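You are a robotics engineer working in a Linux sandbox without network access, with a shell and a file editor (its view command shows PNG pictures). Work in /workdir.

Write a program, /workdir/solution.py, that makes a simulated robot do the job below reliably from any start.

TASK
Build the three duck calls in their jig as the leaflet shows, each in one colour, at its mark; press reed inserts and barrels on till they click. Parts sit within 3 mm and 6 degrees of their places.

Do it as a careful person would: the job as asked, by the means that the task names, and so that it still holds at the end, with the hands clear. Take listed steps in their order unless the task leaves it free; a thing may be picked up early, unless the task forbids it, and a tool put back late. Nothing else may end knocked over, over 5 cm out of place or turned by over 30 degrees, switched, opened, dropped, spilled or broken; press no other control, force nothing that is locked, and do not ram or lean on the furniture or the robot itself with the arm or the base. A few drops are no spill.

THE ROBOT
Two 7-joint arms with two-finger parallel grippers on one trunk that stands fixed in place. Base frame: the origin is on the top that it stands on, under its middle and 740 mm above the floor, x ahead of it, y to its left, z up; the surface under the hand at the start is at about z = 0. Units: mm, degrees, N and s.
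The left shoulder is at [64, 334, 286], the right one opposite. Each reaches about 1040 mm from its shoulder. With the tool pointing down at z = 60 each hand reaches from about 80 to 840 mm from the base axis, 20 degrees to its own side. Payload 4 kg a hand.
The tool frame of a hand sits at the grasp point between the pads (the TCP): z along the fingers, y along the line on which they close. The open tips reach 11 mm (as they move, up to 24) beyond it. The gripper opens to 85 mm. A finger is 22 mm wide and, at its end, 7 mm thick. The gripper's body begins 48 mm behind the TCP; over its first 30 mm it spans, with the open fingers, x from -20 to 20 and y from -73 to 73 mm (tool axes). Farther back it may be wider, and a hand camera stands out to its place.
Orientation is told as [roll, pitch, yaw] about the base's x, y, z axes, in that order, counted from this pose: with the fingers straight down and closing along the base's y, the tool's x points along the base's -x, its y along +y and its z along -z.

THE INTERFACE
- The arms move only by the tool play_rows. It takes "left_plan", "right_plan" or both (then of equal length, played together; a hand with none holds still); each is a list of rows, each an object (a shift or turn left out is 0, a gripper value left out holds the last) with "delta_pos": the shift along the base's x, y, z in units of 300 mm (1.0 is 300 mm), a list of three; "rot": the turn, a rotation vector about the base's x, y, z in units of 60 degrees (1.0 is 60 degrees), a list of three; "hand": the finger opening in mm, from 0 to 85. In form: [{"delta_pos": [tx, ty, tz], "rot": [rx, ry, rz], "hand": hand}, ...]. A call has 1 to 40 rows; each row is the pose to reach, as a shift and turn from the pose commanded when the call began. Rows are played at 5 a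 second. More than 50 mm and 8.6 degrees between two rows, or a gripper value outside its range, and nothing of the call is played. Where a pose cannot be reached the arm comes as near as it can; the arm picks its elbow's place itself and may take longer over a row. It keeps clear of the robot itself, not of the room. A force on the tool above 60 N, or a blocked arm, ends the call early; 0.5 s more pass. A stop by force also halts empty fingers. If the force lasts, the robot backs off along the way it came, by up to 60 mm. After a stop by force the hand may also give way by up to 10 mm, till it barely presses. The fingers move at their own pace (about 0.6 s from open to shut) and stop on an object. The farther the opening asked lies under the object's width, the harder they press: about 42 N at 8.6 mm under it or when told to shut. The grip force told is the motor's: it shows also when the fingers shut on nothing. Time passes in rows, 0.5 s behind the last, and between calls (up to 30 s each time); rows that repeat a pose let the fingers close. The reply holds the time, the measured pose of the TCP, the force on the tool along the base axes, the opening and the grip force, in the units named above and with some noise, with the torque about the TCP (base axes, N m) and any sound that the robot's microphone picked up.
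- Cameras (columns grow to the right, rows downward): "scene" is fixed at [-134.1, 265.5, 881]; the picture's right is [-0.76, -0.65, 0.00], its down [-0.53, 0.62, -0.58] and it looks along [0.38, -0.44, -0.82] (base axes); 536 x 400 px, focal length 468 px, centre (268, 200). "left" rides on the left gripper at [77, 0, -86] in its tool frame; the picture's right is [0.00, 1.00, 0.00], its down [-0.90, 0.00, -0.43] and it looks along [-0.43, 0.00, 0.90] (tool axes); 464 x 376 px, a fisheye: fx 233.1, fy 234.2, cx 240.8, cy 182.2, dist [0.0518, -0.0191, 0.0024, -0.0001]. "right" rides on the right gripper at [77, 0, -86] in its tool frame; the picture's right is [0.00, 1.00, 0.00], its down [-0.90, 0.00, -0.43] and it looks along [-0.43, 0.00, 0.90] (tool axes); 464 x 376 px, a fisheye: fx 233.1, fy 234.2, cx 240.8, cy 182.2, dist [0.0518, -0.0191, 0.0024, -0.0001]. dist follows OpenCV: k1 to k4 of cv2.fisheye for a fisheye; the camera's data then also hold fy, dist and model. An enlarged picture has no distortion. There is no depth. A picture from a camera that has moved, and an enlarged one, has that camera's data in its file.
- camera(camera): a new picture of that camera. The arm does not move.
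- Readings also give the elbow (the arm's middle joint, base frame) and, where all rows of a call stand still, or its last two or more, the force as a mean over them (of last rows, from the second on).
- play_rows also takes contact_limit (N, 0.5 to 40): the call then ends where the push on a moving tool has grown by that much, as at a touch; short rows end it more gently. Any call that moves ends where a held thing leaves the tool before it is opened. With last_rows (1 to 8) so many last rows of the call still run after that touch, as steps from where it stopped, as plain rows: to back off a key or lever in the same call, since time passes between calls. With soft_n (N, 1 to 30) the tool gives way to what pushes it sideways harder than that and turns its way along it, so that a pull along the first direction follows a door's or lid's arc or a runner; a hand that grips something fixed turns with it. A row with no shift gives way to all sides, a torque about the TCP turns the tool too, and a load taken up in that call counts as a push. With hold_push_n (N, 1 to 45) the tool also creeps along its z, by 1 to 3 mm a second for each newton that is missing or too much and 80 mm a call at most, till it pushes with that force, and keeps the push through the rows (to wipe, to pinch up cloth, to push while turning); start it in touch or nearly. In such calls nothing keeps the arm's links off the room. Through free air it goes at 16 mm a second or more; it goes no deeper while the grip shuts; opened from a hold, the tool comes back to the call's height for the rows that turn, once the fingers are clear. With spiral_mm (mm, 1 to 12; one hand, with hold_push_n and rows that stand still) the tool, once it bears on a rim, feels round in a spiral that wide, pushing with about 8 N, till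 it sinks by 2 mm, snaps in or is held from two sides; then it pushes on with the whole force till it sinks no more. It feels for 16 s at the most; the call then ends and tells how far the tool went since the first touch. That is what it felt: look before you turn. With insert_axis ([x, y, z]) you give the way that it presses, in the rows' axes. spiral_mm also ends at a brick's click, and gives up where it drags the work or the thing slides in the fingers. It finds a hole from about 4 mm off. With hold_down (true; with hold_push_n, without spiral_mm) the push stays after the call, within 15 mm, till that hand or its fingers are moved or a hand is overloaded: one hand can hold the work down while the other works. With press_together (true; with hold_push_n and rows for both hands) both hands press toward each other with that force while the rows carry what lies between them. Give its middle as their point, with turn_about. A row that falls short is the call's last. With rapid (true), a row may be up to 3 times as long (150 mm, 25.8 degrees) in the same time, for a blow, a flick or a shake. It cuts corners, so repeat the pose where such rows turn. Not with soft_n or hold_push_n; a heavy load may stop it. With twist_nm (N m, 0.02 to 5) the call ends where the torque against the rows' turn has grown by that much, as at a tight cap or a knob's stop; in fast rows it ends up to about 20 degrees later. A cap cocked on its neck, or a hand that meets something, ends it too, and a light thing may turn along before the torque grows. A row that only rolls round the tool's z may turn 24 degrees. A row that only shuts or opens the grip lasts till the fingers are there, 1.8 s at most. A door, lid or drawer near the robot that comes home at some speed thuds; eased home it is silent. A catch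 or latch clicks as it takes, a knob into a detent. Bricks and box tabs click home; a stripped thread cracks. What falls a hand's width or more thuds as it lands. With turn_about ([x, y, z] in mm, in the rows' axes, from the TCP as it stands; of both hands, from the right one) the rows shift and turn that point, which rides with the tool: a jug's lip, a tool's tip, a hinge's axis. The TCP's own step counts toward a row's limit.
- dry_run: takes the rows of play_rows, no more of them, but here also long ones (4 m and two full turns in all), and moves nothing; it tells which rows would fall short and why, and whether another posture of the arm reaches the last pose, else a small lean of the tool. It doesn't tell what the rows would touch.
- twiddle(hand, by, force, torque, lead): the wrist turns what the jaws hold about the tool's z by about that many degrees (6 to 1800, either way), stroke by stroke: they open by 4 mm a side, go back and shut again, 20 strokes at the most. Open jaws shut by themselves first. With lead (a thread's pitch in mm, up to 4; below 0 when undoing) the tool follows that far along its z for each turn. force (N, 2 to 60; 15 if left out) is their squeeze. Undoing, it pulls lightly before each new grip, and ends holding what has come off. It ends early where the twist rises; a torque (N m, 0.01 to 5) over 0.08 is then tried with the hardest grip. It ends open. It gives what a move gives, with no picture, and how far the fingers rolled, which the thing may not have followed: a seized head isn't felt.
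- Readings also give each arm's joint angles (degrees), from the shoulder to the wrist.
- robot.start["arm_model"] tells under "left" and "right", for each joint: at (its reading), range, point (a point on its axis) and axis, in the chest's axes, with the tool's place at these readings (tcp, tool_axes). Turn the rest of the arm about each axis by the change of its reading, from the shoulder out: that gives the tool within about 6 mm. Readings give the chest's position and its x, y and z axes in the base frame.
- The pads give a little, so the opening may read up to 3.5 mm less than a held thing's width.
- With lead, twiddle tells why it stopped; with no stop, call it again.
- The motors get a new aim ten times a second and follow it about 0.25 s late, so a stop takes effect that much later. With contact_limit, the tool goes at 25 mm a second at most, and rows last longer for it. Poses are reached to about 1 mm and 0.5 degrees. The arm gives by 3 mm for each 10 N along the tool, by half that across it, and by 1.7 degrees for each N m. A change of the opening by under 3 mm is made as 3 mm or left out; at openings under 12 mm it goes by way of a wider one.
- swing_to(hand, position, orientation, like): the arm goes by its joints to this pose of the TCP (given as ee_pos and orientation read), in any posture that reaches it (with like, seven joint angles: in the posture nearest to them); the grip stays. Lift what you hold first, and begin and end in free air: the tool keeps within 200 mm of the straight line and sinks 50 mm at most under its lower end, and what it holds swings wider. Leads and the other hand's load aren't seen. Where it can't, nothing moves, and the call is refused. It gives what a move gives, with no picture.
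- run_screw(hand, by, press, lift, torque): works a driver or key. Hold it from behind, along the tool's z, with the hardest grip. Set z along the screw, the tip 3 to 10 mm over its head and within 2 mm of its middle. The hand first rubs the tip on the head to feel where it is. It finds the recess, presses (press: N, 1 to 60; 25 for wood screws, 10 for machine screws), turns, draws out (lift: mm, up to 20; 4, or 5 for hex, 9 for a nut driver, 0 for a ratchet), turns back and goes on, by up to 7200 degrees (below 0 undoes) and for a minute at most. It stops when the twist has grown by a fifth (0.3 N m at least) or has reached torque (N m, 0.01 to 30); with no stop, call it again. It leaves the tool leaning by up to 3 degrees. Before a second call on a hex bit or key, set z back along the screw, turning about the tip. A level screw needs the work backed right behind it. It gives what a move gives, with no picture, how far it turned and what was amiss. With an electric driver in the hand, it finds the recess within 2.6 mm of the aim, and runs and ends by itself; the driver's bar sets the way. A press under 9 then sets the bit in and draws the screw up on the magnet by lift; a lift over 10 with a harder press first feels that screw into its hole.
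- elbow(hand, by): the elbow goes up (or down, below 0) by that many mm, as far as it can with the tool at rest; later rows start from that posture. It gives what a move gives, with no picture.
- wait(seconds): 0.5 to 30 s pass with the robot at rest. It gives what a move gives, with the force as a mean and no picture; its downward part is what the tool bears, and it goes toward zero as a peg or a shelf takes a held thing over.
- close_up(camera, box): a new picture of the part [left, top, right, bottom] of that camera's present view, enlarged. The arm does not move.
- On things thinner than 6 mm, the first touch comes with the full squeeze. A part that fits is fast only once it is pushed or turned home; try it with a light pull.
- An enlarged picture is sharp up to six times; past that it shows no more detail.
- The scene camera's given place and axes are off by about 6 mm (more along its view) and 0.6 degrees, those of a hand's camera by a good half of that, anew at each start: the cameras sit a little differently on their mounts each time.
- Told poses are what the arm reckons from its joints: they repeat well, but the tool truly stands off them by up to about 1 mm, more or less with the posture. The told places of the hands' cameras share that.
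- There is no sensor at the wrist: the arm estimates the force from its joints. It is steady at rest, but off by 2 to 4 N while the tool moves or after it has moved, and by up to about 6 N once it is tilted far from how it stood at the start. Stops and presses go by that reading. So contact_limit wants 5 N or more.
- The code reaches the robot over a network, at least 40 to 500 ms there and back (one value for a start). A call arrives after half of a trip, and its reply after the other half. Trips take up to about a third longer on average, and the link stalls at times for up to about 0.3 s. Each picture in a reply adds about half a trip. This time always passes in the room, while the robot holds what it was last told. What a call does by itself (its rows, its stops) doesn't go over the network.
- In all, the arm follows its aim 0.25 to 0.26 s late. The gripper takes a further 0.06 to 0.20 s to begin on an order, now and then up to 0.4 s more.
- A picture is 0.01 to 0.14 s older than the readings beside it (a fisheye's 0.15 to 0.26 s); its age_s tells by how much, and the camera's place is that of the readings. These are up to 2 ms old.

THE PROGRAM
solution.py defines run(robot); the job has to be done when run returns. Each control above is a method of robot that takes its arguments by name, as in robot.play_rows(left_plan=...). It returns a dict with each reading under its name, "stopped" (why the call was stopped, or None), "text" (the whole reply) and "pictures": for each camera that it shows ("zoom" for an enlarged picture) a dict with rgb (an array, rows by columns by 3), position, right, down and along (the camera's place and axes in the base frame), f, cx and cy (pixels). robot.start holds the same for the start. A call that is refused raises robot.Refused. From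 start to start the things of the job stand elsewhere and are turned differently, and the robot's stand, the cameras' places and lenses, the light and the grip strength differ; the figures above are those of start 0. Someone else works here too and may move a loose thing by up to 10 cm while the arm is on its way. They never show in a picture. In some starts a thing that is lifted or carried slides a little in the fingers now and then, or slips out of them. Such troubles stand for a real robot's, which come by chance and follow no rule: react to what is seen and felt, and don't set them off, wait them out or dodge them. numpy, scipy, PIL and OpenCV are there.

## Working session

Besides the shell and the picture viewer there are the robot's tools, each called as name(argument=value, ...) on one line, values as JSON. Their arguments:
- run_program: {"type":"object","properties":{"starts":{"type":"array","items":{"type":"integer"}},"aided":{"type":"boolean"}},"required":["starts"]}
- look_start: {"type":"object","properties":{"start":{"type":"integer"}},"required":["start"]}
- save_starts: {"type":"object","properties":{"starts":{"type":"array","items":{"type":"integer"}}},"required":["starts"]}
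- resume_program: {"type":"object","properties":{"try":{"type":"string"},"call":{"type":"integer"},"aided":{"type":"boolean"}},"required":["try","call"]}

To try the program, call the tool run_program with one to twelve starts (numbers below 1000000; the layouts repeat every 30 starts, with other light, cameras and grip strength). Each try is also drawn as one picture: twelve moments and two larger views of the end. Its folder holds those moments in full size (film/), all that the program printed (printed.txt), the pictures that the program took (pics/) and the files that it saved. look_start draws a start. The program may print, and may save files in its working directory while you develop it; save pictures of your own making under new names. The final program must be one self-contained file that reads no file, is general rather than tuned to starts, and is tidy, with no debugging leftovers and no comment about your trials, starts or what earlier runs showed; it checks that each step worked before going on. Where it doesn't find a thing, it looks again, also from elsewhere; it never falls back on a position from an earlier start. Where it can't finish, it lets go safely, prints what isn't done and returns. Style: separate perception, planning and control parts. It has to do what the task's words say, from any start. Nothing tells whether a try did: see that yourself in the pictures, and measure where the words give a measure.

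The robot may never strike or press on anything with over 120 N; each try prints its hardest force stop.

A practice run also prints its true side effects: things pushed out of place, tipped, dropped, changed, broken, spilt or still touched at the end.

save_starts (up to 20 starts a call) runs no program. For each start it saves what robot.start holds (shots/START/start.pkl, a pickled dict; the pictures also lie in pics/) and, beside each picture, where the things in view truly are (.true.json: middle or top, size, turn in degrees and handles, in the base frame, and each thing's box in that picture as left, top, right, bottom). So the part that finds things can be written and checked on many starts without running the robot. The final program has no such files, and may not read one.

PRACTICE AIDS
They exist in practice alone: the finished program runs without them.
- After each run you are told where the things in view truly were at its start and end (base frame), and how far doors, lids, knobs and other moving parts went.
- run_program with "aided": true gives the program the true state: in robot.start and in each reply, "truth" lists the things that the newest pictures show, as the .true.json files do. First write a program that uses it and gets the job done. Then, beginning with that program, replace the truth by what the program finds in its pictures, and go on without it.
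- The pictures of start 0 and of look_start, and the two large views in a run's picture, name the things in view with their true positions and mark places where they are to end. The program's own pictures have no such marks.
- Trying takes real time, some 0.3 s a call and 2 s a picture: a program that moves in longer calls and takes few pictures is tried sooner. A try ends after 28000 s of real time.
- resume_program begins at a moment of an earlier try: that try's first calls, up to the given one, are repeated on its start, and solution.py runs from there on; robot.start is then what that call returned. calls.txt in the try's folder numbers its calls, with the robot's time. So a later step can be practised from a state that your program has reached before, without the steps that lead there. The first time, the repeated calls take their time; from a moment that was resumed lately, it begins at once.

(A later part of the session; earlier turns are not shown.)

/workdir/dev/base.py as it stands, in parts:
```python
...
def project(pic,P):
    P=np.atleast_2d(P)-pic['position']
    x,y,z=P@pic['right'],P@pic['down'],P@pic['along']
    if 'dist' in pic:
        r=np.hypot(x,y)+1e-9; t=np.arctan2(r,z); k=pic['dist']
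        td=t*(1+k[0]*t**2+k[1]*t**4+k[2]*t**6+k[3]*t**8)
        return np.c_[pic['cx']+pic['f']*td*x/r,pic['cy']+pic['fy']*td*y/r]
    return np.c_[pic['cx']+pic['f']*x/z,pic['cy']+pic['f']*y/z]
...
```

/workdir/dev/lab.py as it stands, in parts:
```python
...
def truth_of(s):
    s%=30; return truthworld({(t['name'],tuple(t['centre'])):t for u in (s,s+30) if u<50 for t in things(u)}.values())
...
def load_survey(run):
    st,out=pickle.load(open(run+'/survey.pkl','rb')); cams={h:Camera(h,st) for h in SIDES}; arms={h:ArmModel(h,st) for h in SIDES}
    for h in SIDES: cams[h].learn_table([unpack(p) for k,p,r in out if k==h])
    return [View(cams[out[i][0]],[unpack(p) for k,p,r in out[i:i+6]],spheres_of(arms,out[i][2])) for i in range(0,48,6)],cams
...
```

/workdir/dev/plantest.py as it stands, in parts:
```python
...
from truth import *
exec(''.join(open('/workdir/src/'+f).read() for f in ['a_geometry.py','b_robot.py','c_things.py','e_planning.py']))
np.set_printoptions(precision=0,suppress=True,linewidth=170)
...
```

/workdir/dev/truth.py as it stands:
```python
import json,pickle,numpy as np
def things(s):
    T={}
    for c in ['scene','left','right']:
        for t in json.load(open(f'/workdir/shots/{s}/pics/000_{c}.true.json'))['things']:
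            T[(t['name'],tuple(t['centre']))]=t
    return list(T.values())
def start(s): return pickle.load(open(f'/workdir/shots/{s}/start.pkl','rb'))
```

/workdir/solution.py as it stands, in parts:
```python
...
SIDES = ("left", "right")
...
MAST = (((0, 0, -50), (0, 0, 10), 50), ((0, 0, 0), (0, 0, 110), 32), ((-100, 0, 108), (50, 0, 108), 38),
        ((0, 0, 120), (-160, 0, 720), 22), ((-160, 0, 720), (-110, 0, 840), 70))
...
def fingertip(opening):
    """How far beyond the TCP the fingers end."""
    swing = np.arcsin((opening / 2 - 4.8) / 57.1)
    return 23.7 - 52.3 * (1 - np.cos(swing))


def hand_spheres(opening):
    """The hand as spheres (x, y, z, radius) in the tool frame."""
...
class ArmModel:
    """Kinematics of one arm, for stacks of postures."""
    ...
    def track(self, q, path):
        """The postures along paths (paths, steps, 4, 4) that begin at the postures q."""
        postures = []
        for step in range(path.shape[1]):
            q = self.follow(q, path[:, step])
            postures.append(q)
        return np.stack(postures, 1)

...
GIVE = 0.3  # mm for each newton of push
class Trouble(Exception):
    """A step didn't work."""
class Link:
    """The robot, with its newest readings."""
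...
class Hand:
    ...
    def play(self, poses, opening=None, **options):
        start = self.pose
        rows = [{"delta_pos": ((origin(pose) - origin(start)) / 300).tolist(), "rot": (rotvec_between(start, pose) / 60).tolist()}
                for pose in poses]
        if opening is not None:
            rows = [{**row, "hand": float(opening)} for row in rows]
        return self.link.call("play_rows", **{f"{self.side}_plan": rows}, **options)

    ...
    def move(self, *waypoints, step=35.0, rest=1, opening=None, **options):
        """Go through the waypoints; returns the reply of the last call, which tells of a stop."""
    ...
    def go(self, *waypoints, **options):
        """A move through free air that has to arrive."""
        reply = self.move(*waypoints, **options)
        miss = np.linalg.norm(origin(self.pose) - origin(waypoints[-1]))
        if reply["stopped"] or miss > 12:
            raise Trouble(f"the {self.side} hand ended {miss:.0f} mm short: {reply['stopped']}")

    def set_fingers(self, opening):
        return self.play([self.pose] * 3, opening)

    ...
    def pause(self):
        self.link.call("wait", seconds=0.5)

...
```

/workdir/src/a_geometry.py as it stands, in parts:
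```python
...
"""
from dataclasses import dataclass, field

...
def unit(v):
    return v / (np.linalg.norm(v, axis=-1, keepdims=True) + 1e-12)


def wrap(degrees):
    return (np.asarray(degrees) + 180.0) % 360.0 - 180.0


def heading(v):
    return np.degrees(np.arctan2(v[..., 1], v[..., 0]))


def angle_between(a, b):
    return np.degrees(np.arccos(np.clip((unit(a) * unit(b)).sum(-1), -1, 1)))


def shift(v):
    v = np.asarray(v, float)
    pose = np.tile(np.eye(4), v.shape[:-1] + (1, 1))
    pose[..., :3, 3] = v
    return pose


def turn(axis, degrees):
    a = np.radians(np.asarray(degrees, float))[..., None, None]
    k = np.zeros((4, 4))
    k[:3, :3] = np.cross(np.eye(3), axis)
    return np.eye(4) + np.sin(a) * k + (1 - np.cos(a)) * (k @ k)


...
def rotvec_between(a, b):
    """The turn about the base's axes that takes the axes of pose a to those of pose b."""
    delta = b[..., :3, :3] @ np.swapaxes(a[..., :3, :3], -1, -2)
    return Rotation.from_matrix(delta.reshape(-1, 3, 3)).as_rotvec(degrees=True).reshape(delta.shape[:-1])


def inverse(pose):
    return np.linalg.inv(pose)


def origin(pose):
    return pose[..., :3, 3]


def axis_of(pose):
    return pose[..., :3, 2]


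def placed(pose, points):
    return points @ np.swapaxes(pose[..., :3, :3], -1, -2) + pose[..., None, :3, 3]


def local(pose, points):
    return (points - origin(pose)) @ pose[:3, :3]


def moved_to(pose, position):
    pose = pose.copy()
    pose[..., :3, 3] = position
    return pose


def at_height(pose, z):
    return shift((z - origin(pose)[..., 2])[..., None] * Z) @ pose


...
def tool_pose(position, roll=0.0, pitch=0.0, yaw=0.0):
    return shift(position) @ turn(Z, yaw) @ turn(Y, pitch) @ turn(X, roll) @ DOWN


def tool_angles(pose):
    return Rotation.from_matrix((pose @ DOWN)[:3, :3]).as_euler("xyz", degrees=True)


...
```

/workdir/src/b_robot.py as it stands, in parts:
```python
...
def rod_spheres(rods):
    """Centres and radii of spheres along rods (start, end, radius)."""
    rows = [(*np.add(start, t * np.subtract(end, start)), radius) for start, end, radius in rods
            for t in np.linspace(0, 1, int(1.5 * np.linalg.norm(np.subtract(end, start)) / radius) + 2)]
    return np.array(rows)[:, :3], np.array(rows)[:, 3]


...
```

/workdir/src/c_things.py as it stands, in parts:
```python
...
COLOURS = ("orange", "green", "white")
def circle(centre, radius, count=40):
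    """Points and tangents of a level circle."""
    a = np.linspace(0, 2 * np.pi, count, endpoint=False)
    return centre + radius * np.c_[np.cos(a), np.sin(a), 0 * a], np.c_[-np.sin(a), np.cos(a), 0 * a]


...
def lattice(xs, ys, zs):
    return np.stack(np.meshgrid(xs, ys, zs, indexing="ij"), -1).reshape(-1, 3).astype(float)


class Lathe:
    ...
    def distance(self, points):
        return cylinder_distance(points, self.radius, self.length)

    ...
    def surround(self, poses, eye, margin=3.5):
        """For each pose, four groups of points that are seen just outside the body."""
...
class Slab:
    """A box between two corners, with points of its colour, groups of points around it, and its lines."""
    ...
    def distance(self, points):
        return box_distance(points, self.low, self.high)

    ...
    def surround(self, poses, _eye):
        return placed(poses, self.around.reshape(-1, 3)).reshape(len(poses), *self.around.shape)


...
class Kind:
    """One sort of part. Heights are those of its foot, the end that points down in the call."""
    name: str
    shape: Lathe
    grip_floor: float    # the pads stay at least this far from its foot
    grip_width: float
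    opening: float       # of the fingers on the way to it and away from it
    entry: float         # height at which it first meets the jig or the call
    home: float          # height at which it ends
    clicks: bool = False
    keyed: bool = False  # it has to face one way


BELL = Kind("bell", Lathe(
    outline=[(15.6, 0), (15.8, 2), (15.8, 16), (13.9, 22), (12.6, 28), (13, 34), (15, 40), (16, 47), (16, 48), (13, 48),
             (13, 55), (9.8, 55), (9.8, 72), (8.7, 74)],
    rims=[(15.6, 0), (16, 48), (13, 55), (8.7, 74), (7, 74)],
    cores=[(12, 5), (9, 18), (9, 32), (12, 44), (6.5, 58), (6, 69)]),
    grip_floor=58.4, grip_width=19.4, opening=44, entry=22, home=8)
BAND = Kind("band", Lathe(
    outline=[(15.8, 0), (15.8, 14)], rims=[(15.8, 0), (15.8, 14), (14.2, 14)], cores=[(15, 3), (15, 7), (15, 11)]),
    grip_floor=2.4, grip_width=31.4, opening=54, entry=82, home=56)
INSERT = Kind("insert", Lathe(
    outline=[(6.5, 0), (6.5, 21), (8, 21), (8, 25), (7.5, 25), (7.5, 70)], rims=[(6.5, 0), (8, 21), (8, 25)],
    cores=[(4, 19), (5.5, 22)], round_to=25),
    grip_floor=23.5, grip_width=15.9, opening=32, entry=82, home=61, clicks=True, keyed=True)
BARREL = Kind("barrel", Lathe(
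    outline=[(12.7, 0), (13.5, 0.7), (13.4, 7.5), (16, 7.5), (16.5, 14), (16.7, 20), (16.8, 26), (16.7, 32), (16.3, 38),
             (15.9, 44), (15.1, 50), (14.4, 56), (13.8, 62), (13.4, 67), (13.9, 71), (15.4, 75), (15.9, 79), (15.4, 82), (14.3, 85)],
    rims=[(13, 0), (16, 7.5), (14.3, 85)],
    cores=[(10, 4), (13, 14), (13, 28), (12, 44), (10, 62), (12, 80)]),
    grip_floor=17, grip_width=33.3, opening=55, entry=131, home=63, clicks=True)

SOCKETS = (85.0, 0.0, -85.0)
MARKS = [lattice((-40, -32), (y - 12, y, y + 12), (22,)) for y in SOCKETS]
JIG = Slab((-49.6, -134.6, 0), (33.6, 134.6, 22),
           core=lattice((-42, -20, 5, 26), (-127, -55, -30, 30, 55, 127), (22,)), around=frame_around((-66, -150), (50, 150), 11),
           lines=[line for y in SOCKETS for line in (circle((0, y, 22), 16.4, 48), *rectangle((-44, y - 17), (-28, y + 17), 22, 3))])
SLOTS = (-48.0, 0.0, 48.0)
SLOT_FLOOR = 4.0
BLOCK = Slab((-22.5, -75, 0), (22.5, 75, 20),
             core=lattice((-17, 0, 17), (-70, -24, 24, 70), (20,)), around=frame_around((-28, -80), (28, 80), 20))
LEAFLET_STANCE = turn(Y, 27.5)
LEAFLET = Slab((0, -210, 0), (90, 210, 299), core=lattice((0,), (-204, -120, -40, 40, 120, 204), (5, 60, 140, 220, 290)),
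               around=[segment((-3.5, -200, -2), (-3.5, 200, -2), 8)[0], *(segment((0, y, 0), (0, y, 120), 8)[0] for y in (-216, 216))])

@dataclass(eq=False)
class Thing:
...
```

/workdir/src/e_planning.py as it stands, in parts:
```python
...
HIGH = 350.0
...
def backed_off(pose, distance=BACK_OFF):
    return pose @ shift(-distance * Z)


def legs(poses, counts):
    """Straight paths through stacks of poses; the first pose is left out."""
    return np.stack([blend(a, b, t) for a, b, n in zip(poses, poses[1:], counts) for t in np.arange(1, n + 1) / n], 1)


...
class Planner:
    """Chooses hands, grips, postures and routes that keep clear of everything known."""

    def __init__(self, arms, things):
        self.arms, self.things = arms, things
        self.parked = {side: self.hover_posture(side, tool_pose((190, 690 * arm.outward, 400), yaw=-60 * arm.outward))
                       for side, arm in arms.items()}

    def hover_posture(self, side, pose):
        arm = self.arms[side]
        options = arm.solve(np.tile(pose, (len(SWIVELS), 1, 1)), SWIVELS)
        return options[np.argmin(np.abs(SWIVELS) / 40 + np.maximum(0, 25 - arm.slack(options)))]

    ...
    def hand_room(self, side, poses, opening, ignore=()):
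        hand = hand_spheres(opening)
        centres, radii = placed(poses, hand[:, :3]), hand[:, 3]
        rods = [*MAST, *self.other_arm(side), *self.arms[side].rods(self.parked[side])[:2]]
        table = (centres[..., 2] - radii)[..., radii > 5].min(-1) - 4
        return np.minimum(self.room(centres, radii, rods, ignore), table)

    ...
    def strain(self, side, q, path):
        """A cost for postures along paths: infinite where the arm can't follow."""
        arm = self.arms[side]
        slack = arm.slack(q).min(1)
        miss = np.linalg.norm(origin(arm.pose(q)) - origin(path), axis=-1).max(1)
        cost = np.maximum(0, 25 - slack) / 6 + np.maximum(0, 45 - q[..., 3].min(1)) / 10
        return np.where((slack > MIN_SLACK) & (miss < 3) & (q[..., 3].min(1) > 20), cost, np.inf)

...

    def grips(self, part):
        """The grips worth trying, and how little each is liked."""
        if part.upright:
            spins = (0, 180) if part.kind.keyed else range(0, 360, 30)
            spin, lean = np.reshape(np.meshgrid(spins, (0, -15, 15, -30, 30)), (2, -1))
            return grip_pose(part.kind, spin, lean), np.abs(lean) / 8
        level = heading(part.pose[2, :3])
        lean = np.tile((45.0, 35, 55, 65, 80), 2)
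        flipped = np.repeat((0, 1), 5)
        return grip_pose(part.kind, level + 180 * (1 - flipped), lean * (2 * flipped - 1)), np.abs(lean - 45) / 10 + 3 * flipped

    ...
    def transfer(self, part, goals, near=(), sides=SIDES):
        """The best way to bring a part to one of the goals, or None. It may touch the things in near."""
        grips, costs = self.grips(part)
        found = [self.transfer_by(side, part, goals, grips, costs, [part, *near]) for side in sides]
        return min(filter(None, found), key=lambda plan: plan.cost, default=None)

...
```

View /workdir/view/a.png

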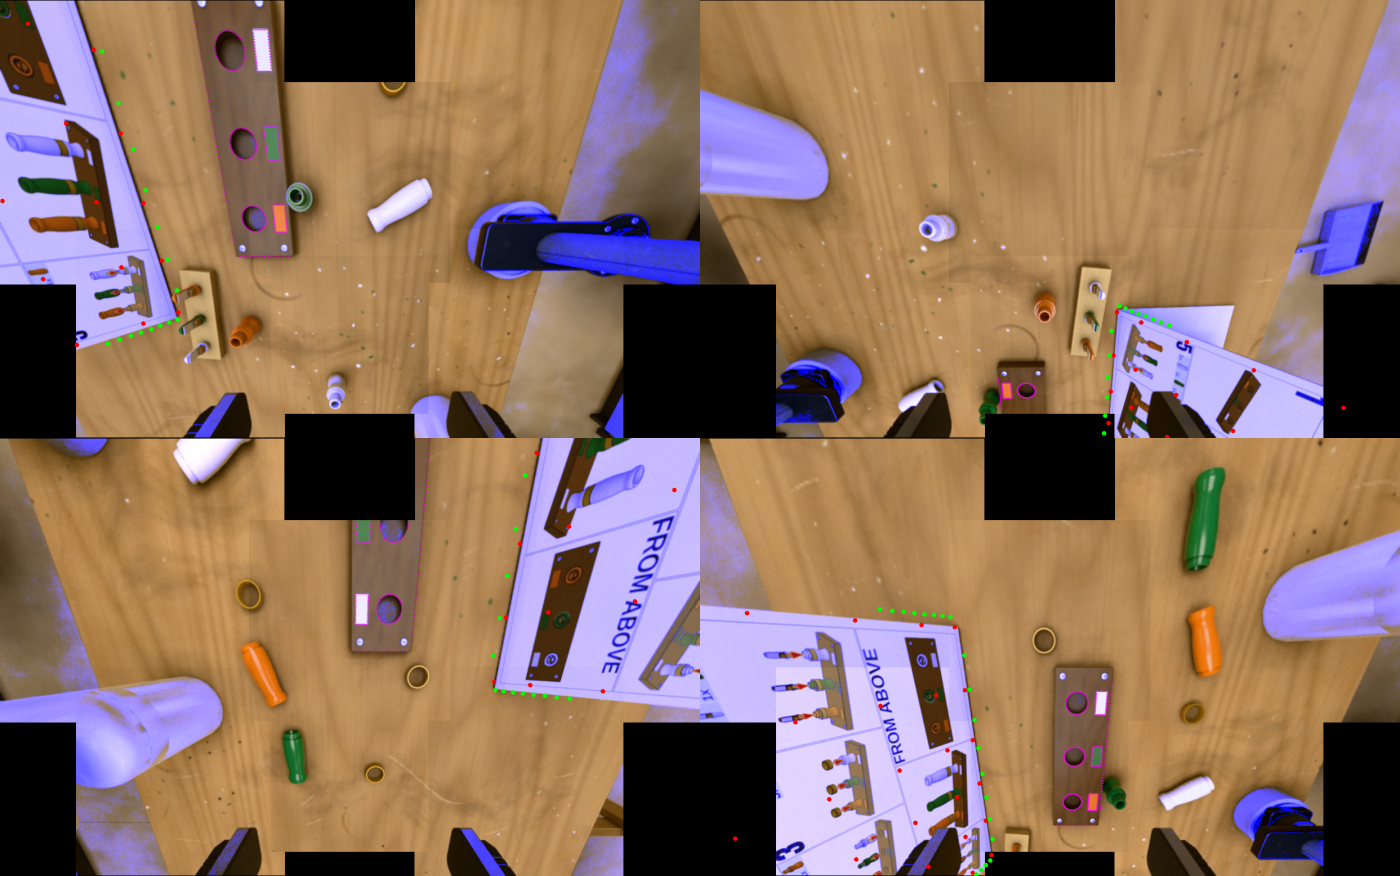

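```bash
cd /workdir/src; python3 - <<'E'
s=open('d_perception.py').read()
s=s.replace("over(-yellow, 0.14, 0.06)\n","over(-yellow, 0.14, 0.06) * over(bright, -1.4, 0.2)\n")
i=s.index('def showing'); j=s.index('def seed_poses')
s=s[:i]+'''def showing(views, tint, points):
    """The mean match of the tint over groups of points (..., points, 3), in all the views together."""
    total = seen = 0.0
    for view in views:
        pixels = view.project(points)
        total, seen = total + view.read(view.tint(tint), pixels).mean(-1) / 255, seen + view.read(view.filled, pixels).mean(-1)
    return total / np.maximum(seen, 0.5)


def rate(views, shape, tint, poses, things=()):
    """For each pose, how well the shape shows there: its tint inside and not around it.

    Agreement of several views counts for more; the things may hide it from a view.
    """
    core, middles = placed(poses, shape.core), placed(poses, shape.middle[None])[:, 0]
    total, weight = np.zeros(len(poses)), np.zeros(len(poses))
    for view in views:
        seen = view.read(view.filled, view.project(core)).mean(1)
        index = np.flatnonzero(seen > 0.5)
        spots, spot_of = np.unique(np.round(middles[index] / 4) * 4, axis=0, return_inverse=True)
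        index = index[~view.hidden(spots, things, 4)[spot_of.ravel()]]
        inside = view.read(view.tint(tint), view.project(core[index])).mean(1) / 255 / seen[index]
        pixels = view.project(shape.surround(poses[index], origin(view.pose)))
        around = (view.read(view.tint(tint), pixels) / 255 + 0.4 * (1 - view.read(view.filled, pixels))).mean(2)
        total[index] += seen[index] ** 3 * inside * (1 - (around.mean(1) + around.max(1)) / 2)
        weight[index] += seen[index] ** 3
    return total / (weight + (0.5 if len(views) > 1 else 0.01))


def search(rating, shape, seeds, spread, keep=4):
    """The best distinct poses near the seeds, as (score, pose); spread is in mm and in degrees."""
    scores = np.concatenate([np.zeros(0), *(rating(seeds[i:i + 8000]) for i in range(0, len(seeds), 8000))])
    middles, best = placed(seeds, shape.middle[None])[:, 0], []
    while len(best) < keep and scores.max(initial=0) > 0.05:
        best.append(seeds[scores.argmax()])
        scores[np.linalg.norm(middles - middles[scores.argmax()], axis=1) < 25] = 0
    if not best:
        return []
    best, random = np.array(best), np.random.default_rng(0)
    for scale in (1, 1, 0.6, 0.35, 0.2):
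        steps = random.normal(size=(80, 3)) * scale
        steps[0] = 0
        pivot = shift(placed(best, shape.middle[None]))
        trials = pivot @ shift(steps * (spread[0], spread[0], 0)) @ turn(Z, steps[:, 2] * spread[1]) @ inverse(pivot) @ best[:, None]
        scores = rating(trials.reshape(-1, 4, 4)).reshape(len(best), -1)
        best = trials[np.arange(len(best)), scores.argmax(1)]
    return sorted(zip(scores.max(1), best), key=lambda found: -found[0])


'''+s[j:]
s+='''

def table_spots(spacing):
    return lattice(np.arange(-220, 780, spacing), np.arange(-720, 720, spacing), (0,))


def stances(kind, lying):
    """The poses in which a part can rest on the table, at the origin."""
    if not lying:
        return np.eye(4)[None]
    return shift(kind.shape.radius * Z) @ turn(Z, np.arange(0, 180, 20.0)) @ turn(Y, 90)


def end_for_end(part):
    pivot = shift(part.middle)
    return pivot @ turn(Z, 180) @ inverse(pivot) @ part.pose


def best_order(scores):
    """The colours for three places, from a score for each place (rows) and colour (columns)."""
    order = max(itertools.permutations(range(3)), key=lambda order: scores[range(3), order].sum())
    return [COLOURS[i] for i in order]


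class Scene:
    """What is known of the table."""

    def __init__(self):
        self.leaflet = self.jig = self.block = None
        self.parts = [Thing(f"{colour} {kind.name}", kind.shape, None, kind, colour)
                      for kind in KINDS for colour in (("brass",) * 3 if kind is BAND else COLOURS)]
        self.calls = {colour: [] for colour in COLOURS}
        self.sockets = {}

    @property
    def things(self):
        return [thing for thing in (self.leaflet, self.jig, self.block, *self.parts) if thing and thing.pose is not None]

    @property
    def loose(self):
        return [part for part in self.parts if not any(part in call for call in self.calls.values())]

    def around(self, thing):
        return [other for other in self.things if other is not thing]

    def home(self, kind, colour):
        return self.jig.pose @ shift((0, self.sockets[colour], kind.home))

    def find_leaflet(self, views):
        def rating(poses):
            around = showing(views, "white", LEAFLET.surround(poses, None))
            return showing(views, "white", placed(poses, LEAFLET.core)) * (1 - (around.mean(1) + around.max(1)) / 2)

        spots = lattice(np.arange(250, 800, 16), np.arange(-500, 500, 24), (0,))
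        seeds = (shift(spots)[:, None] @ turn(Z, np.arange(-30, 31, 6.0)) @ LEAFLET_STANCE).reshape(-1, 4, 4)
        for score, pose in search(rating, LEAFLET, seeds, (8, 2))[:1]:
            note("leaflet", score, origin(pose))
            if score > 0.45:
                self.leaflet = Thing("leaflet", LEAFLET, pose, berth=8)

    def find_jig(self, views):
        def rating(poses):
            marks = showing(views, "any", placed(poses, np.vstack(MARKS)))
            return (rate(views, JIG, "dark", poses, self.things) + marks) / 2

        seeds = seed_poses(views, JIG, "dark", turn(Z, np.arange(0, 360, 12.0)), table_spots(12))
        for score, pose in search(rating, JIG, seeds, (6, 4))[:1]:
            note("jig", score, origin(pose))
            if score > 0.45:
                self.jig = Thing("jig", JIG, pose)
                marks = placed(pose, np.vstack(MARKS)).reshape(3, -1, 3)
                self.sockets = dict(zip(best_order(np.transpose([showing(views, c, marks) for c in COLOURS])), SOCKETS))

    def find_inserts(self, views, cover):
        """The block, the colour in each of its slots, and the side that the reeds face."""
        wanted = {part.colour: part for part in self.loose if part.kind is INSERT}
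        seeds = seed_poses(views, BLOCK, "pale", turn(Z, np.arange(0, 180, 12.0)), table_spots(8))
        found = search(lambda poses: rate(views, BLOCK, "pale", poses, cover), BLOCK, seeds, (4, 4))
        if not found or found[0][0] < 0.45:
            return
        self.block = block = Thing("reed block", BLOCK, found[0][1])
        block.pose = fit(views, block, (2, 2, 0, 0, 0, 1.5), cover)[0]
        slots = block.pose @ shift(np.outer(SLOTS, Y) + SLOT_FLOOR * Z)
        scores = np.transpose([showing(views, colour, placed(slots, INSERT.shape.core)) for colour in COLOURS])
        present = [(slot, colour) for slot, row, colour in zip(slots, scores, best_order(scores))
                   if colour in wanted and row[COLOURS.index(colour)] > 0.2]
        sides = turn(Z, (0.0, 180.0))
        facing = sum((facing_score(views, colour, slot @ sides) for slot, colour in present), np.zeros(2))
        note("block", found[0][0], scores, facing)
        for slot, colour in present:
            wanted[colour].pose = slot @ sides[facing.argmax()]

    def find_parts(self, views):
        """Find all loose parts anew; those that don't show are left without a pose."""
        for part in self.loose:
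            part.pose = None
        self.block = None
        cover = self.things
        self.find_inserts(views, cover)
        candidates = []
        for kind, colour in dict.fromkeys((part.kind, part.colour) for part in self.loose if part.kind is not INSERT):
            lying = kind is BARREL
            seeds = seed_poses(views, kind.shape, colour, stances(kind, lying), table_spots(8 if lying else 5))
            seeds = seeds[self.jig.distance(placed(seeds, kind.shape.middle[None])[:, 0] * (1, 1, 0)) > 8]
            found = search(lambda poses: rate(views, kind.shape, colour, poses, cover), kind.shape, seeds, (3, 7 * lying), keep=6)
            note(kind.name, colour, [round(float(score), 2) for score, _ in found])
            candidates += [(score, kind, colour, pose) for score, pose in found if score > kind.least_score]
        for _, kind, colour, pose in sorted(candidates, key=lambda candidate: -candidate[0]):
            part = next((p for p in self.loose if p.kind is kind and p.colour == colour and p.pose is None), None)
            middle = placed(pose, kind.shape.middle[None])
            if part and all(thing.distance(middle)[0] > 2 for thing in self.things):
                part.pose = pose
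        for part in self.loose:
            if part.pose is not None and not part.upright:
                self.settle(views, part)

    def settle(self, views, part):
        """Fit a resting part's edges, a lying one either way round. Returns the share of them found."""
        others, results = self.around(part), []
        for pose in (part.pose,) if part.upright else (part.pose, end_for_end(part)):
            trial = Thing(part.name, part.shape, pose)
            results.append(fit(views, trial, (2, 2, 0, 0, 0, 0 if part.upright else 2.5), others)[:2])
        note("settle", part.name, [round(float(r[1]), 2) for r in results])
        part.pose, share = max(results, key=lambda result: result[1])
        return share

    def find_near(self, view, part):
        """Look for a part close to where it was, and update its pose. Returns whether it shows there."""
        if part.kind is INSERT:
            return self.find_slot_near(view, part)
        seeds = shift(lattice(*[np.arange(-15, 16, 2.5)] * 2, (0,))) @ part.pose
        found = search(lambda poses: rate([view], part.shape, part.colour, poses), part.shape, seeds, (1.5, 0 if part.upright else 4), 1)
        note("near", part.name, [(round(float(score), 2), origin(pose) - origin(part.pose)) for score, pose in found])
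        if not found or found[0][0] < 0.3:
            return False
        part.pose = found[0][1]
        return self.settle([view], part) > 0.35

    def find_slot_near(self, view, part):
        block = self.block
        seeds = shift(lattice(*[np.arange(-15, 16, 3)] * 2, (0,))) @ block.pose
        found = search(lambda poses: rate([view], BLOCK, "pale", poses), BLOCK, seeds, (2, 2), 1)
        if not found or found[0][0] < 0.3:
            return False
        pose, share, _ = fit([view], Thing(block.name, BLOCK, found[0][1]), (2.5, 2.5, 0, 0, 0, 2), self.around(block))
        note("near block", found[0][0], share, origin(pose) - origin(block.pose), rotvec_between(block.pose, pose))
        if share < 0.35:
            return False
        for insert in self.loose:
            if insert.kind is INSERT and insert.pose is not None:
                insert.pose = pose @ inverse(block.pose) @ insert.pose
        block.pose = pose
        fitted, share, _ = fit([view], part, (0.5, 0.5, 0, 0, 0, 0), self.around(part))
        colour = showing([view], part.colour, placed(part.pose, part.shape.core))
        note("near insert", share, colour, origin(fitted) - origin(part.pose))
        part.pose = fitted
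        return colour > 0.15
'''
s=s.replace('''def table_spots(''','''def facing_score(views, colour, poses):
    """For each pose of an insert: its colour should show on its round back, and not on its reed."""
    score = 0.0
    for view in views:
        towards = unit(np.einsum("nji,nj->ni", poses[:, :3, :3], origin(view.pose) - origin(poses)))
        score = score + towards[:, 0] * (showing([view], colour, placed(poses, REED)) - 0.5) * (colour != "white")
    return score


def table_spots(''')
open('d_perception.py','w').write(s)

s=open('c_things.py').read()
s=s.replace("    clicks: bool = False\n","    least_score: float   # with which it counts as found\n    clicks: bool = False\n")
s=s.replace("entry=22, home=8)","entry=22, home=8, least_score=0.52)").replace("entry=82, home=56)","entry=82, home=56, least_score=0.38)")
s=s.replace("home=61, clicks","home=61, least_score=0.3, clicks").replace("home=63, clicks=True)\n","home=63, least_score=0.55, clicks=True)\nKINDS = (BELL, BAND, INSERT, BARREL)\nREED = lattice((0,), (-2.5, 2.5), (32, 40, 48, 56))  # reed and cork face the insert's -x\n")
open('c_things.py','w').write(s)
s=open('a_geometry.py').read()
s=s.replace("from dataclasses import dataclass, field","import itertools\nfrom dataclasses import dataclass")
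open('a_geometry.py','w').write(s)
s=open('e_planning.py').read()
s=s.replace('''    def __init__(self, arms, things):
        self.arms, self.things = arms, things
        self.parked = {side: self.hover_posture(side, tool_pose((190, 690 * arm.outward, 400), yaw=-60 * arm.outward))''','''    def __init__(self, arms, scene):
        self.arms, self.scene = arms, scene
        self.parked = {side: self.hover_posture(side, tool_pose((190, 620 * arm.outward, 380), yaw=-60 * arm.outward))''')
s=s.replace("self.things","self.scene.things")
open('e_planning.py','w').write(s)
E
cat > g_job.py <<'E'


# ======================================================================================
# Control: the job
# ======================================================================================

STATIONS = ((230, 500, -90), (310, 330, 90), (230, 40, 90), (400, 190, -90))
MORE_STATIONS = ((90, 590, -30), (430, 500, -120), (200, 180, 170), (470, 60, 120))
TILES = [(x, y, x + 130, y + 130) for y in (2, 112) for x in (56, 176, 296)]
HOVER = 45.0
ATTEMPTS = 5


class Job:
    def __init__(self, robot):
        self.link = Link(robot)
        self.hands = {side: Hand(side, self.link) for side in SIDES}
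        self.arms = {side: ArmModel(side, robot.start) for side in SIDES}
        self.cameras = {side: Camera(side, robot.start) for side in SIDES}
        self.scene = Scene()
        self.planner = Planner(self.arms, self.scene)

    # ---- getting about

    def rise(self, hand):
        if origin(hand.pose)[2] < HIGH - 5:
            hand.go(at_height(hand.pose, HIGH), rest=0)

    def swing(self, side, posture):
        """Go to a posture high over the table, in swings short enough to stay near their chords."""
        hand, arm = self.hands[side], self.arms[side]
        if np.linalg.norm(origin(hand.pose) - origin(arm.pose(posture))) < 4 and np.abs(hand.posture - posture).max() < 12:
            return
        self.rise(hand)
        start = hand.posture
        count = int(np.abs(posture - start)[:6].max() / 60) + 1
        for t in np.arange(1, count + 1) / count:
            q = start + t * (posture - start)
            pose = arm.pose(q)
            hand.swing(at_height(pose, max(origin(pose)[2], HIGH)), q)

    def travel(self, side, posture):
        for other in SIDES:
            if other != side:
                self.swing(other, self.planner.parked[other])
        self.swing(side, posture)

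    def park(self):
        for hand in self.hands.values():
            self.rise(hand)
        for side in sorted(SIDES, key=lambda side: -origin(self.hands[side].pose)[1] * self.arms[side].outward):
            self.swing(side, self.planner.parked[side])

    # ---- looking

    def robot_spheres(self):
        rods = [rod for side in SIDES for rod in self.arms[side].rods(self.hands[side].posture)[:4]]
        centres, radii = rod_spheres([*MAST, *rods])
        for hand in self.hands.values():
            spheres = hand_spheres(hand.opening)
            centres, radii = np.vstack([centres, placed(hand.pose, spheres[:, :3])]), np.r_[radii, spheres[:, 3]]
        return centres, radii

    def look(self, hand, points, tag=""):
        """An enlarged view of the points."""
        camera = self.cameras[hand.side]
        return View(camera, [hand.zoom(camera.box(hand.pose, points))], self.robot_spheres())

    def survey(self, stations):
        """Wide views of the table from high up, with each hand in turn."""
        views = []
        for side, hand in self.hands.items():
            outward, camera, shots = self.arms[side].outward, self.cameras[side], []
            for x, y, yaw in stations:
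                self.travel(side, self.planner.hover_posture(side, tool_pose((x, y * outward, HIGH), yaw=yaw * outward)))
                hand.pause()
                shots.append(([hand.zoom(box) for box in TILES], self.robot_spheres()))
            if camera.table is None:
                camera.learn_table([picture for pictures, _ in shots for picture in pictures])
            views += [View(camera, pictures, spheres) for pictures, spheres in shots]
        return views

    def calibrate_cameras(self):
        """View the jig with each hand from two sides and two heights, and fit the cameras to that."""
        jig, views = self.scene.jig, []
        for side, hand in self.hands.items():
            for posture, poses in self.planner.viewpoints(side, jig):
                self.travel(side, posture)
                for pose in poses:
                    hand.go(pose, rest=2)
                    views.append(self.look(hand, placed(jig.pose, JIG.corners), "jig"))
        misfit = calibrate(jig, views)
        note("calibrated", misfit, origin(jig.pose), heading(jig.pose[:3, 0]),
             [np.r_[origin(c.correction), rotvec_between(np.eye(4), c.correction)] for c in self.cameras.values()])
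        if misfit > 1:
            raise Trouble("the views of the jig don't agree")

    def take_stock(self):
        """Find everything; where something doesn't show, look again from other places."""
        scene, views = self.scene, []
        for stations in (STATIONS, MORE_STATIONS):
            views += self.survey(stations)
            scene.find_leaflet(views)
            if scene.leaflet and not scene.jig:
                scene.find_jig(views)
                if scene.jig:
                    self.calibrate_cameras()
            if scene.jig:
                scene.find_parts(views)
                if all(part.pose is not None for part in scene.parts):
                    return
        if not scene.jig:
            raise Trouble("the jig or the leaflet wasn't found")

    # ---- handling

    def pick(self, hand, part, plan):
        """Take a part; returns the tool's pose when the fingers shut."""
        kind = part.kind
        self.travel(hand.side, plan.posture)
        for _ in range(3):
            before = part.pose
            hand.go(backed_off(part.pose @ plan.grip), opening=kind.opening, rest=2)
            framed = self.scene.block if kind is INSERT else part
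            points = placed(framed.pose, framed.shape.corners)
            view = self.look(hand, np.vstack([points + (9, 9, 0), points - (9, 9, 0)]), "pick")
            if not self.scene.find_near(view, part) or np.linalg.norm(rotvec_between(before, part.pose)) > 15:
                raise Trouble(f"the {part.name} isn't where it was")
            if np.linalg.norm(origin(part.pose) - origin(before)) < 6:
                break
        grasp = part.pose @ plan.grip
        if hand.move(backed_off(grasp, 45), grasp, step=10, contact_limit=8)["stopped"]:
            raise Trouble(f"the fingers met something on the way to the {part.name}")
        self.align(hand, grasp, origin(grasp) + fingertip(kind.grip_width) * axis_of(grasp))
        hand.set_fingers(kind.grip_width + 4)
        hand.set_fingers(0)
        note("grip", hand.opening, origin(hand.pose) - origin(grasp), hand.force)
        if abs(hand.opening - kind.grip_width) > 2.5:
            raise Trouble(f"the fingers didn't get hold of the {part.name}")
        part.pose = shift(hand.pose[:3, 1] * local(hand.pose, part.middle)[1] * -1) @ part.pose

    @staticmethod
    def align(hand, pose, point, within=0.3):
        """Bring the point that rides with the tool to where it is at the given pose."""
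        riding = local(pose, point)
        for _ in range(4):
            miss = point - placed(hand.pose, riding[None])[0]
            if np.linalg.norm(miss * (1, 1, 0.5)) < within:
                break
            hand.play([shift(miss) @ hand.pose] * 2)
        note("align", _, miss)

    def carry(self, hand, part, plan, hover):
        lifted = at_height(hand.pose, origin(plan.route[0])[2])
        hand.go(shift(25 * Z) @ hand.pose, step=10, rest=0)
        hand.go(lifted, *plan.route[1:], hover, step=28, rest=2)
        if abs(hand.opening - part.kind.grip_width) > 2.5:
            raise Trouble(f"the {part.name} has left the fingers")

    def sight(self, hand, part, held, level, colour):
        """From above the goal: how the part sits in the hand, and where the goal is."""
        scene, kind, call = self.scene, part.kind, self.scene.calls[colour]
        part.pose = hand.pose @ held
        goal = scene.home(kind, colour)
        ring = circle(origin(goal) * (1, 1, 0) + 22 * Z, 50, 8)[0]
        view = self.look(hand, np.vstack([placed(part.pose, part.shape.corners), ring]), "hover")
        frame = moved_to(hand.pose @ level, origin(part.pose))
        steady, share, _ = fit([view], part, (1, 1, 0, 0, 0, 0), [], frame)
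        free, free_share, _ = fit([view], part, (2, 0.7, 3, 0, 3, 0), [], hand.pose @ shift(15 * Z))
        note("held", share, local(part.pose, origin(steady)), "free", free_share, origin(free) - origin(steady), rotvec_between(part.pose, free))
        part.pose = steady
        jig, jig_share, _ = fit([view], scene.jig, (1, 1, 0, 0, 0, 0.15), scene.around(scene.jig))
        seen = jig @ inverse(scene.jig.pose) @ goal
        note("jig", jig_share, origin(seen) - origin(goal))
        if call:
            bell = Thing("bell", BELL.shape, shift(origin(seen) - origin(goal)) @ call[0].pose)
            fitted, bell_share, _ = fit([view], bell, (0.5, 0.5, 0, 0, 0, 0), scene.around(call[0]))
            note("bell", bell_share, origin(fitted) - origin(bell.pose))
        return inverse(hand.pose) @ part.pose, origin(seen) - origin(goal)

    def lower(self, hand, held, goal, kind):
        """Lower the part into its place; returns how far above it the part came to rest."""
        above = at_height(goal, kind.entry + 4) @ inverse(held)
        hand.go(above, step=12)
        self.align(hand, above, origin(above @ held), 0.25)
        unloaded = hand.force
        reply = hand.move(shift((kind.home - 3 - kind.entry - 4) * Z) @ hand.pose, step=3, contact_limit=7)
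        foot = origin(hand.pose @ held)
        note("lowered", foot - origin(goal), hand.force - unloaded, reply["stopped"], reply.get("heard"))
        return foot[2] - kind.home, unloaded, reply

    def press(self, hand, held, kind, unloaded):
        for _ in range(12):
            reply = hand.play([shift(-2 * Z) @ hand.pose] * 2)
            push = hand.force - unloaded
            note("press", origin(hand.pose @ held)[2] - kind.home, push, reply["stopped"], reply.get("heard"))
            if reply.get("heard") or push[2] > 40:
                break

    def let_go(self, hand, opening, unloaded):
        for _ in range(3):
            push = hand.force - unloaded
            if np.linalg.norm(push) < 5:
                break
            hand.play([shift(push * (GIVE / 2, GIVE / 2, GIVE) * 0.9) @ hand.pose] * 2)
        hand.set_fingers(opening)
        hand.go(backed_off(hand.pose), step=15, rest=2)

    def mount(self, kind, colour):
        scene, call = self.scene, self.scene.calls[colour]
        goal = scene.home(kind, colour)
        goals = goal[None] if kind.keyed else goal @ turn(Z, np.arange(0, 360, 30.0))
        parts = [part for part in scene.loose if part.kind is kind and part.colour in (colour, "brass") and part.pose is not None]
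        if not parts:
            raise Trouble(f"no {kind.name} was found for the {colour} call")
        part = min(parts, key=lambda part: np.linalg.norm(part.middle - origin(goal)))
        plan = self.planner.transfer(part, goals, call)
        if plan is None:
            raise Trouble(f"no way was found to bring the {part.name} to the jig")
        hand = self.hands[plan.side]
        note("==", part.name, plan.side, plan.cost, tool_angles(part.pose @ plan.grip), tool_angles(plan.goal @ plan.grip))
        self.pick(hand, part, plan)
        held, level = inverse(hand.pose) @ part.pose, inverse(hand.pose)
        self.carry(hand, part, plan, at_height(plan.goal, kind.entry + HOVER) @ inverse(held))
        held, offset = self.sight(hand, part, held, level, colour)
        rest, unloaded, reply = self.lower(hand, held, shift(offset) @ plan.goal, kind)
        if rest > (10 if kind is BARREL else 3.5):
            raise SystemError("blocked")
        if kind.clicks and not reply.get("heard"):
            self.press(hand, held, kind, unloaded)
        self.let_go(hand, kind.opening, unloaded)
        part.pose = plan.goal
        call.append(part)
        self.look(hand, placed(part.pose, part.shape.corners * 1.3), "done")

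    def work(self):
        self.park()
        self.take_stock()
        for kind in KINDS:
            for colour in COLOURS:
                self.mount(kind, colour)
        self.park()


def run(robot):
    Job(robot).work()
E
python3 - <<'E'
s=open('/workdir/src/e_planning.py').read()
s=s.replace('''    def grips(self, part):''','''    def viewpoints(self, side, thing):
        """Two ways to see a thing, from opposite sides if possible: a high posture and poses under it."""
        arm, found = self.arms[side], []
        for yaw in np.arange(0, 360, 20.0):
            high = tool_pose(thing.middle * (1, 1, 0) + HIGH * Z, yaw=yaw) @ shift(35 * X)
            low = at_height(high, 190) @ shift(-25 * X)
            path, q = legs([high[None], low[None]], [5]), self.hover_posture(side, high)
            cost = self.strain(side, arm.track(q[None], path), path)[0] + abs(q[2]) / 60 + abs(np.sin(np.radians(yaw)))
            clear = self.hand_room(side, path, 85).min() > 10
            if np.isfinite(cost):
                found.append((cost + 2 * (not clear), yaw, q, [high, low] if clear else [high]))
        pairs = itertools.combinations(found, 2)
        best = min(pairs, key=lambda p: p[0][0] + p[1][0] - abs(wrap(p[0][1] - p[1][1])) / 30, default=found)
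        return [option[2:] for option in best]

    def grips(self, part):''')
open('/workdir/src/e_planning.py','w').write(s)
E
cat > ../dev/footer.py <<'E'


import pickle, traceback, time
np.set_printoptions(precision=2, suppress=True, linewidth=200)
LOG = []
def note(*a): print(*[round(float(v), 2) if isinstance(v, (float, np.floating)) else v for v in a])
_zoom, _look, _run = Hand.zoom, Job.look, run
def zoom(self, box):
    p = _zoom(self, box); q = dict(p); q['rgb'] = cv2.imencode('.png', p['rgb'])[1]
    LOG.append(dict(side=self.side, pic=q, r={k: v for k, v in self.link.readings.items() if k not in ('pictures', 'text', 'truth')}, tag='tile')); return p
def look(self, hand, points, tag=''):
    v = _look(self, hand, points, tag)
    LOG[-1].update(tag=tag, table=v.camera.table, corr=v.camera.correction, things=[(t.name, t.pose.copy()) for t in self.scene.things]); note('pic', len(LOG) - 1, tag, 't', self.link.readings['clock']); return v
Hand.zoom, Job.look = zoom, look
def run(robot):
    try: _run(robot)
    except Exception: print(traceback.format_exc()[-900:])
    pickle.dump((dict(robot.start), LOG), open('log.pkl', 'wb'))
    print('\n' * 30)
E
cat > build.sh <<'E'
cd /workdir/src; cat [a-g]_*.py ../dev/footer.py > ../solution.py; python3 -m py_compile ../solution.py
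E
cd ../dev; cat >> lab.py <<'E'
def note(*a): print(*[round(float(v), 2) if isinstance(v, (float, np.floating)) else v for v in a])
E
cat > t2.py <<'E'
from lab import *
for run in sorted(glob.glob('/workdir/runs/015_*')):
    V,cams=load_survey(run); s=int(run.split('start')[1]); W=truth_of(s); t=time.time(); S=Scene()
    S.find_leaflet(V); print(origin([w for w in W if w.name=='leaflet'][0].pose),time.time()-t); S.find_jig(V); print(S.sockets); S.find_parts(V); print(time.time()-t)
    for p in S.parts:
        w=min([w for w in W if w.kind is p.kind and w.colour==p.colour],key=lambda w:np.linalg.norm(w.middle-p.middle)); print(p.name,p.middle-w.middle,'%.0f'%angle_between(axis_of(p.pose),axis_of(w.pose)),'%.0f'%angle_between(p.pose[:3,0],w.pose[:3,0]) if p.kind is INSERT else '',end='; ')
    P=Planner({h:ArmModel(h,start(s)) for h in SIDES},S); print([[(q.round(),len(p)) for q,p in P.viewpoints(h,S.jig)] for h in SIDES])
E
python3 t2.py; sh ../src/build.sh
```

```text
leaflet 0.47 [517.83   5.67   0.  ]
[521.06 -91.35   0.  ] 0.6833963394165039
jig 0.73 [ 360.03 -113.95    0.  ]
{'orange': 85.0, 'green': 0.0, 'white': -85.0}
block 0.81 [[0.63 0.   0.  ]
 [0.03 0.4  0.  ]
 [0.02 0.   0.34]] [ 2.05 -2.05]
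bell orange [0.88, 0.38, 0.35, 0.34, 0.29, 0.27]
bell green [0.8, 0.68, 0.4, 0.39, 0.39, 0.36]
bell white [0.7, 0.51, 0.44, 0.44, 0.4, 0.38]
band brass [0.57, 0.47, 0.35, 0.31, 0.29, 0.24]
barrel orange [0.72, 0.47, 0.44, 0.35, 0.34, 0.34]
barrel green [0.74, 0.44, 0.38, 0.34, 0.32, 0.31]
barrel white [0.71, 0.49, 0.48, 0.41, 0.37, 0.35]
settle orange barrel [0.27, 0.34]
settle green barrel [0.19, 0.25]
settle white barrel [0.41, 0.2]
11.197952508926392
orange bell [ 2.55 -2.13  0.  ] 0 ; green bell [ 4.1  -2.74  0.  ] 0 ; white bell [ 0.53 -2.32  0.  ] 0 ; brass band [ 3.31 -3.45  0.  ] 0 ; brass band [ 4.05 -3.72  0.  ] 0 ; Traceback (most recent call last):
  File "/workdir/dev/t2.py", line 6, in <module>
    w=min([w for w in W if w.kind is p.kind and w.colour==p.colour],key=lambda w:np.linalg.norm(w.middle-p.middle)); print(p.name,p.middle-w.middle,'%.0f'%angle_between(axis_of(p.pose),axis_of(w.pose)),'%.0f'%angle_between(p.pose[:3,0],w.pose[:3,0]) if p.kind is INSERT else '',end='; ')
  File "/workdir/dev/t2.py", line 6, in <lambda>
    w=min([w for w in W if w.kind is p.kind and w.colour==p.colour],key=lambda w:np.linalg.norm(w.middle-p.middle)); print(p.name,p.middle-w.middle,'%.0f'%angle_between(axis_of(p.pose),axis_of(w.pose)),'%.0f'%angle_between(p.pose[:3,0],w.pose[:3,0]) if p.kind is INSERT else '',end='; ')
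                                                                                                         ^^^^^^^^
  File "<string>", line 434, in middle
  File "<string>", line 78, in placed
TypeError: 'NoneType' object is not subscriptable
```

```bash
cd /workdir/src; python3 - <<'E'
s=open('c_things.py').read()
i=s.index('LEAFLET = Slab'); j=s.index('@dataclass(eq=False)')
s=s[:i]+'''LEAFLET = Slab((0, -210, 0), (90, 210, 299), core=lattice((0,), (-205, -195, -180, -60, 60, 180, 195, 205), (4, 14, 80, 150, 220, 290)),
               around=[lattice((-3, -12), (-200, -100, 0, 100, 200), (-2,)),
                       *(lattice((0,), (side * 215, side * 235), (0, 30, 60, 90, 120)) for side in (-1, 1))])


'''+s[j:]
open('c_things.py','w').write(s)
s=open('d_perception.py').read()
s=s.replace("search(rating, LEAFLET, seeds, (8, 2))[:1]","search(rating, LEAFLET, seeds, (10, 2.5), keep=20)[:1]")
s=s.replace("[round(float(score), 2) for score, _ in found])","[(round(float(score), 2), *origin(p)[:2].astype(int).tolist()) for score, p in found[:4]])")
open('d_perception.py','w').write(s)
E
cd ../dev; sed -i 's/print(S.sockets); S.find_parts/calibrate(S.jig,[v for v in V if fit([v],S.jig,(6,6,4,.5,.5,1.2))[1]>.8]); S.find_parts/; s/for p in S.parts:/for p in [p for p in S.parts if p.pose is not None]:/' t2.py; python3 t2.py
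```

```text
leaflet 0.65 [526.48 -90.39   0.  ]
[521.06 -91.35   0.  ] 1.125772476196289
jig 0.73 [ 360.03 -113.95    0.  ]
block 0.76 [[0.58 0.   0.  ]
 [0.02 0.31 0.02]
 [0.02 0.   0.35]] [ 2.19 -2.19]
bell orange [(0.84, 394, 133), (0.72, 392, 130), (0.38, 192, -311), (0.37, 181, -256)]
bell green [(0.78, 290, -57), (0.75, 289, -56), (0.45, 225, -426), (0.42, 223, -436)]
bell white [(0.6, 251, 242), (0.42, 60, 0), (0.41, 31, -44), (0.41, 545, -288)]
band brass [(0.79, 174, -182), (0.67, 351, -440), (0.51, 407, -281), (0.31, 32, -389)]
barrel orange [(0.83, 200, -323), (0.5, 191, -300), (0.48, 379, 123), (0.4, 366, 99)]
barrel green [(0.86, 219, -451), (0.5, 222, -428), (0.43, 301, -74), (0.36, 200, -385)]
barrel white [(0.83, 121, -67), (0.58, 125, -60), (0.49, 518, 43), (0.48, 533, -66)]
settle orange barrel [0.29, 0.43]
settle green barrel [0.25, 0.23]
settle white barrel [0.37, 0.24]
12.522992134094238
orange bell [0.16 0.21 0.  ] 0 ; green bell [ 1.96 -2.5   0.  ] 0 ; white bell [-0.35 -5.1   0.  ] 0 ; brass band [0.06 0.62 0.  ] 0 ; brass band [ 0.8  -0.23  0.  ] 0 ; brass band [0.4  1.31 0.  ] 0 ; orange insert [ 1.53 -3.35  0.  ] 0 0; green insert [ 1.81 -3.54  0.  ] 0 0; white insert [ 2.1  -3.73  0.  ] 0 0; orange barrel [ 2.18 -1.06  0.8 ] 2 ; green barrel [ 2.45 -1.35  0.8 ] 178 ; white barrel [1.21 2.23 0.8 ] 2 ; [[(array([ 60.,  28.,   0.,  61.,  -0.,  90., 120.]), 2), (array([ 53.,  34.,  -0.,  51.,   0.,  95., -53.]), 2)], [(array([ 40.,   3.,   0.,  95.,  -0.,  82., 140.]), 2), (array([ 33.,  11.,   0.,  86.,  -0.,  83., -33.]), 2)]]
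leaflet 0.69 [484.04 -54.04   0.  ]
[481.13 -55.98   0.  ] 1.1705496311187744
jig 0.76 [ 308.87 -165.22    0.  ]
block 0.79 [[0.71 0.   0.  ]
 [0.   0.52 0.  ]
 [0.01 0.   0.58]] [ 1.28 -1.28]
bell orange [(0.82, 348, 250), (0.38, 72, -459), (0.36, 72, -487), (0.33, 60, -504)]
bell green [(0.89, 93, 167), (0.87, 95, 167), (0.84, 97, 166), (0.43, 406, -229)]
bell white [(0.82, 177, -120), (0.46, 363, -175), (0.41, 58, 0), (0.41, 489, 2)]
band brass [(0.75, 283, -433), (0.72, 509, -337), (0.69, 367, -483), (0.32, 769, -537)]
barrel orange [(0.8, 54, -518), (0.8, 58, -518), (0.47, 341, 234), (0.37, 330, 249)]
barrel green [(0.85, 402, -246), (0.46, 45, 151), (0.44, 392, -261), (0.43, 100, 153)]
barrel white [(0.85, 357, -187), (0.57, 358, -197), (0.53, 492, 69), (0.49, 366, -163)]
settle orange barrel [0.6, 0.27]
settle green barrel [0.48, 0.3]
settle white barrel [0.32, 0.76]
13.785146951675415
orange bell [2.26 1.62 0.  ] 0 ; green bell [0.32 1.02 0.  ] 0 ; white bell [ 0.86 -0.25  0.  ] 0 ; brass band [-1.1  -0.86  0.  ] 0 ; brass band [-2.21 -0.11  0.  ] 0 ; brass band [-1.76  0.11  0.  ] 0 ; orange insert [0.5  0.17 0.  ] 0 1; green insert [ 0.62 -0.64  0.  ] 0 1; white insert [ 0.74 -0.44  0.  ] 0 1; orange barrel [0.42 0.68 0.8 ] 2 ; green barrel [-0.59  0.23  0.8 ] 2 ; white barrel [ 0.3  -0.58  0.8 ] 2 ; [[(array([ 67.,  32.,  -0.,  55.,   0.,  93., 113.]), 2), (array([ 61.,  37.,  -0.,  46.,   0.,  97., -61.]), 2)], [(array([ 39.,  -7.,   1., 105.,   0.,  82., 141.]), 2), (array([ 31.,   1.,   0.,  97.,  -0.,  81., -31.]), 2)]]
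```

```bash
cd /workdir/src; python3 - <<'E'
s=open('d_perception.py').read()
i=s.index('        others, results = self.around(part), []'); j=s.index('    def find_near')
s=s[:i]+'''        others, spread = self.around(part), (2, 2, 0, 0, 0, 0 if part.upright else 2.5)
        if not part.upright:
            trials = [Thing(part.name, part.shape, pose) for pose in (part.pose, end_for_end(part))]
            shares = [sum(fit([view], trial, spread, others)[1] for view in views) for trial in trials]
            note("ends", part.name, np.array(shares))
            part.pose = trials[int(np.argmax(shares))].pose
        part.pose, share, _ = fit(views, part, spread, others)
        note("settle", share, part.middle)
        return share

'''+s[j:]
s=s.replace("[(round(float(score), 2), *origin(p)[:2].astype(int).tolist()) for score, p in found[:4]])","np.array([score for score, _ in found]))")
open('d_perception.py','w').write(s)
E
sh build.sh
```

```text
(no output)
```

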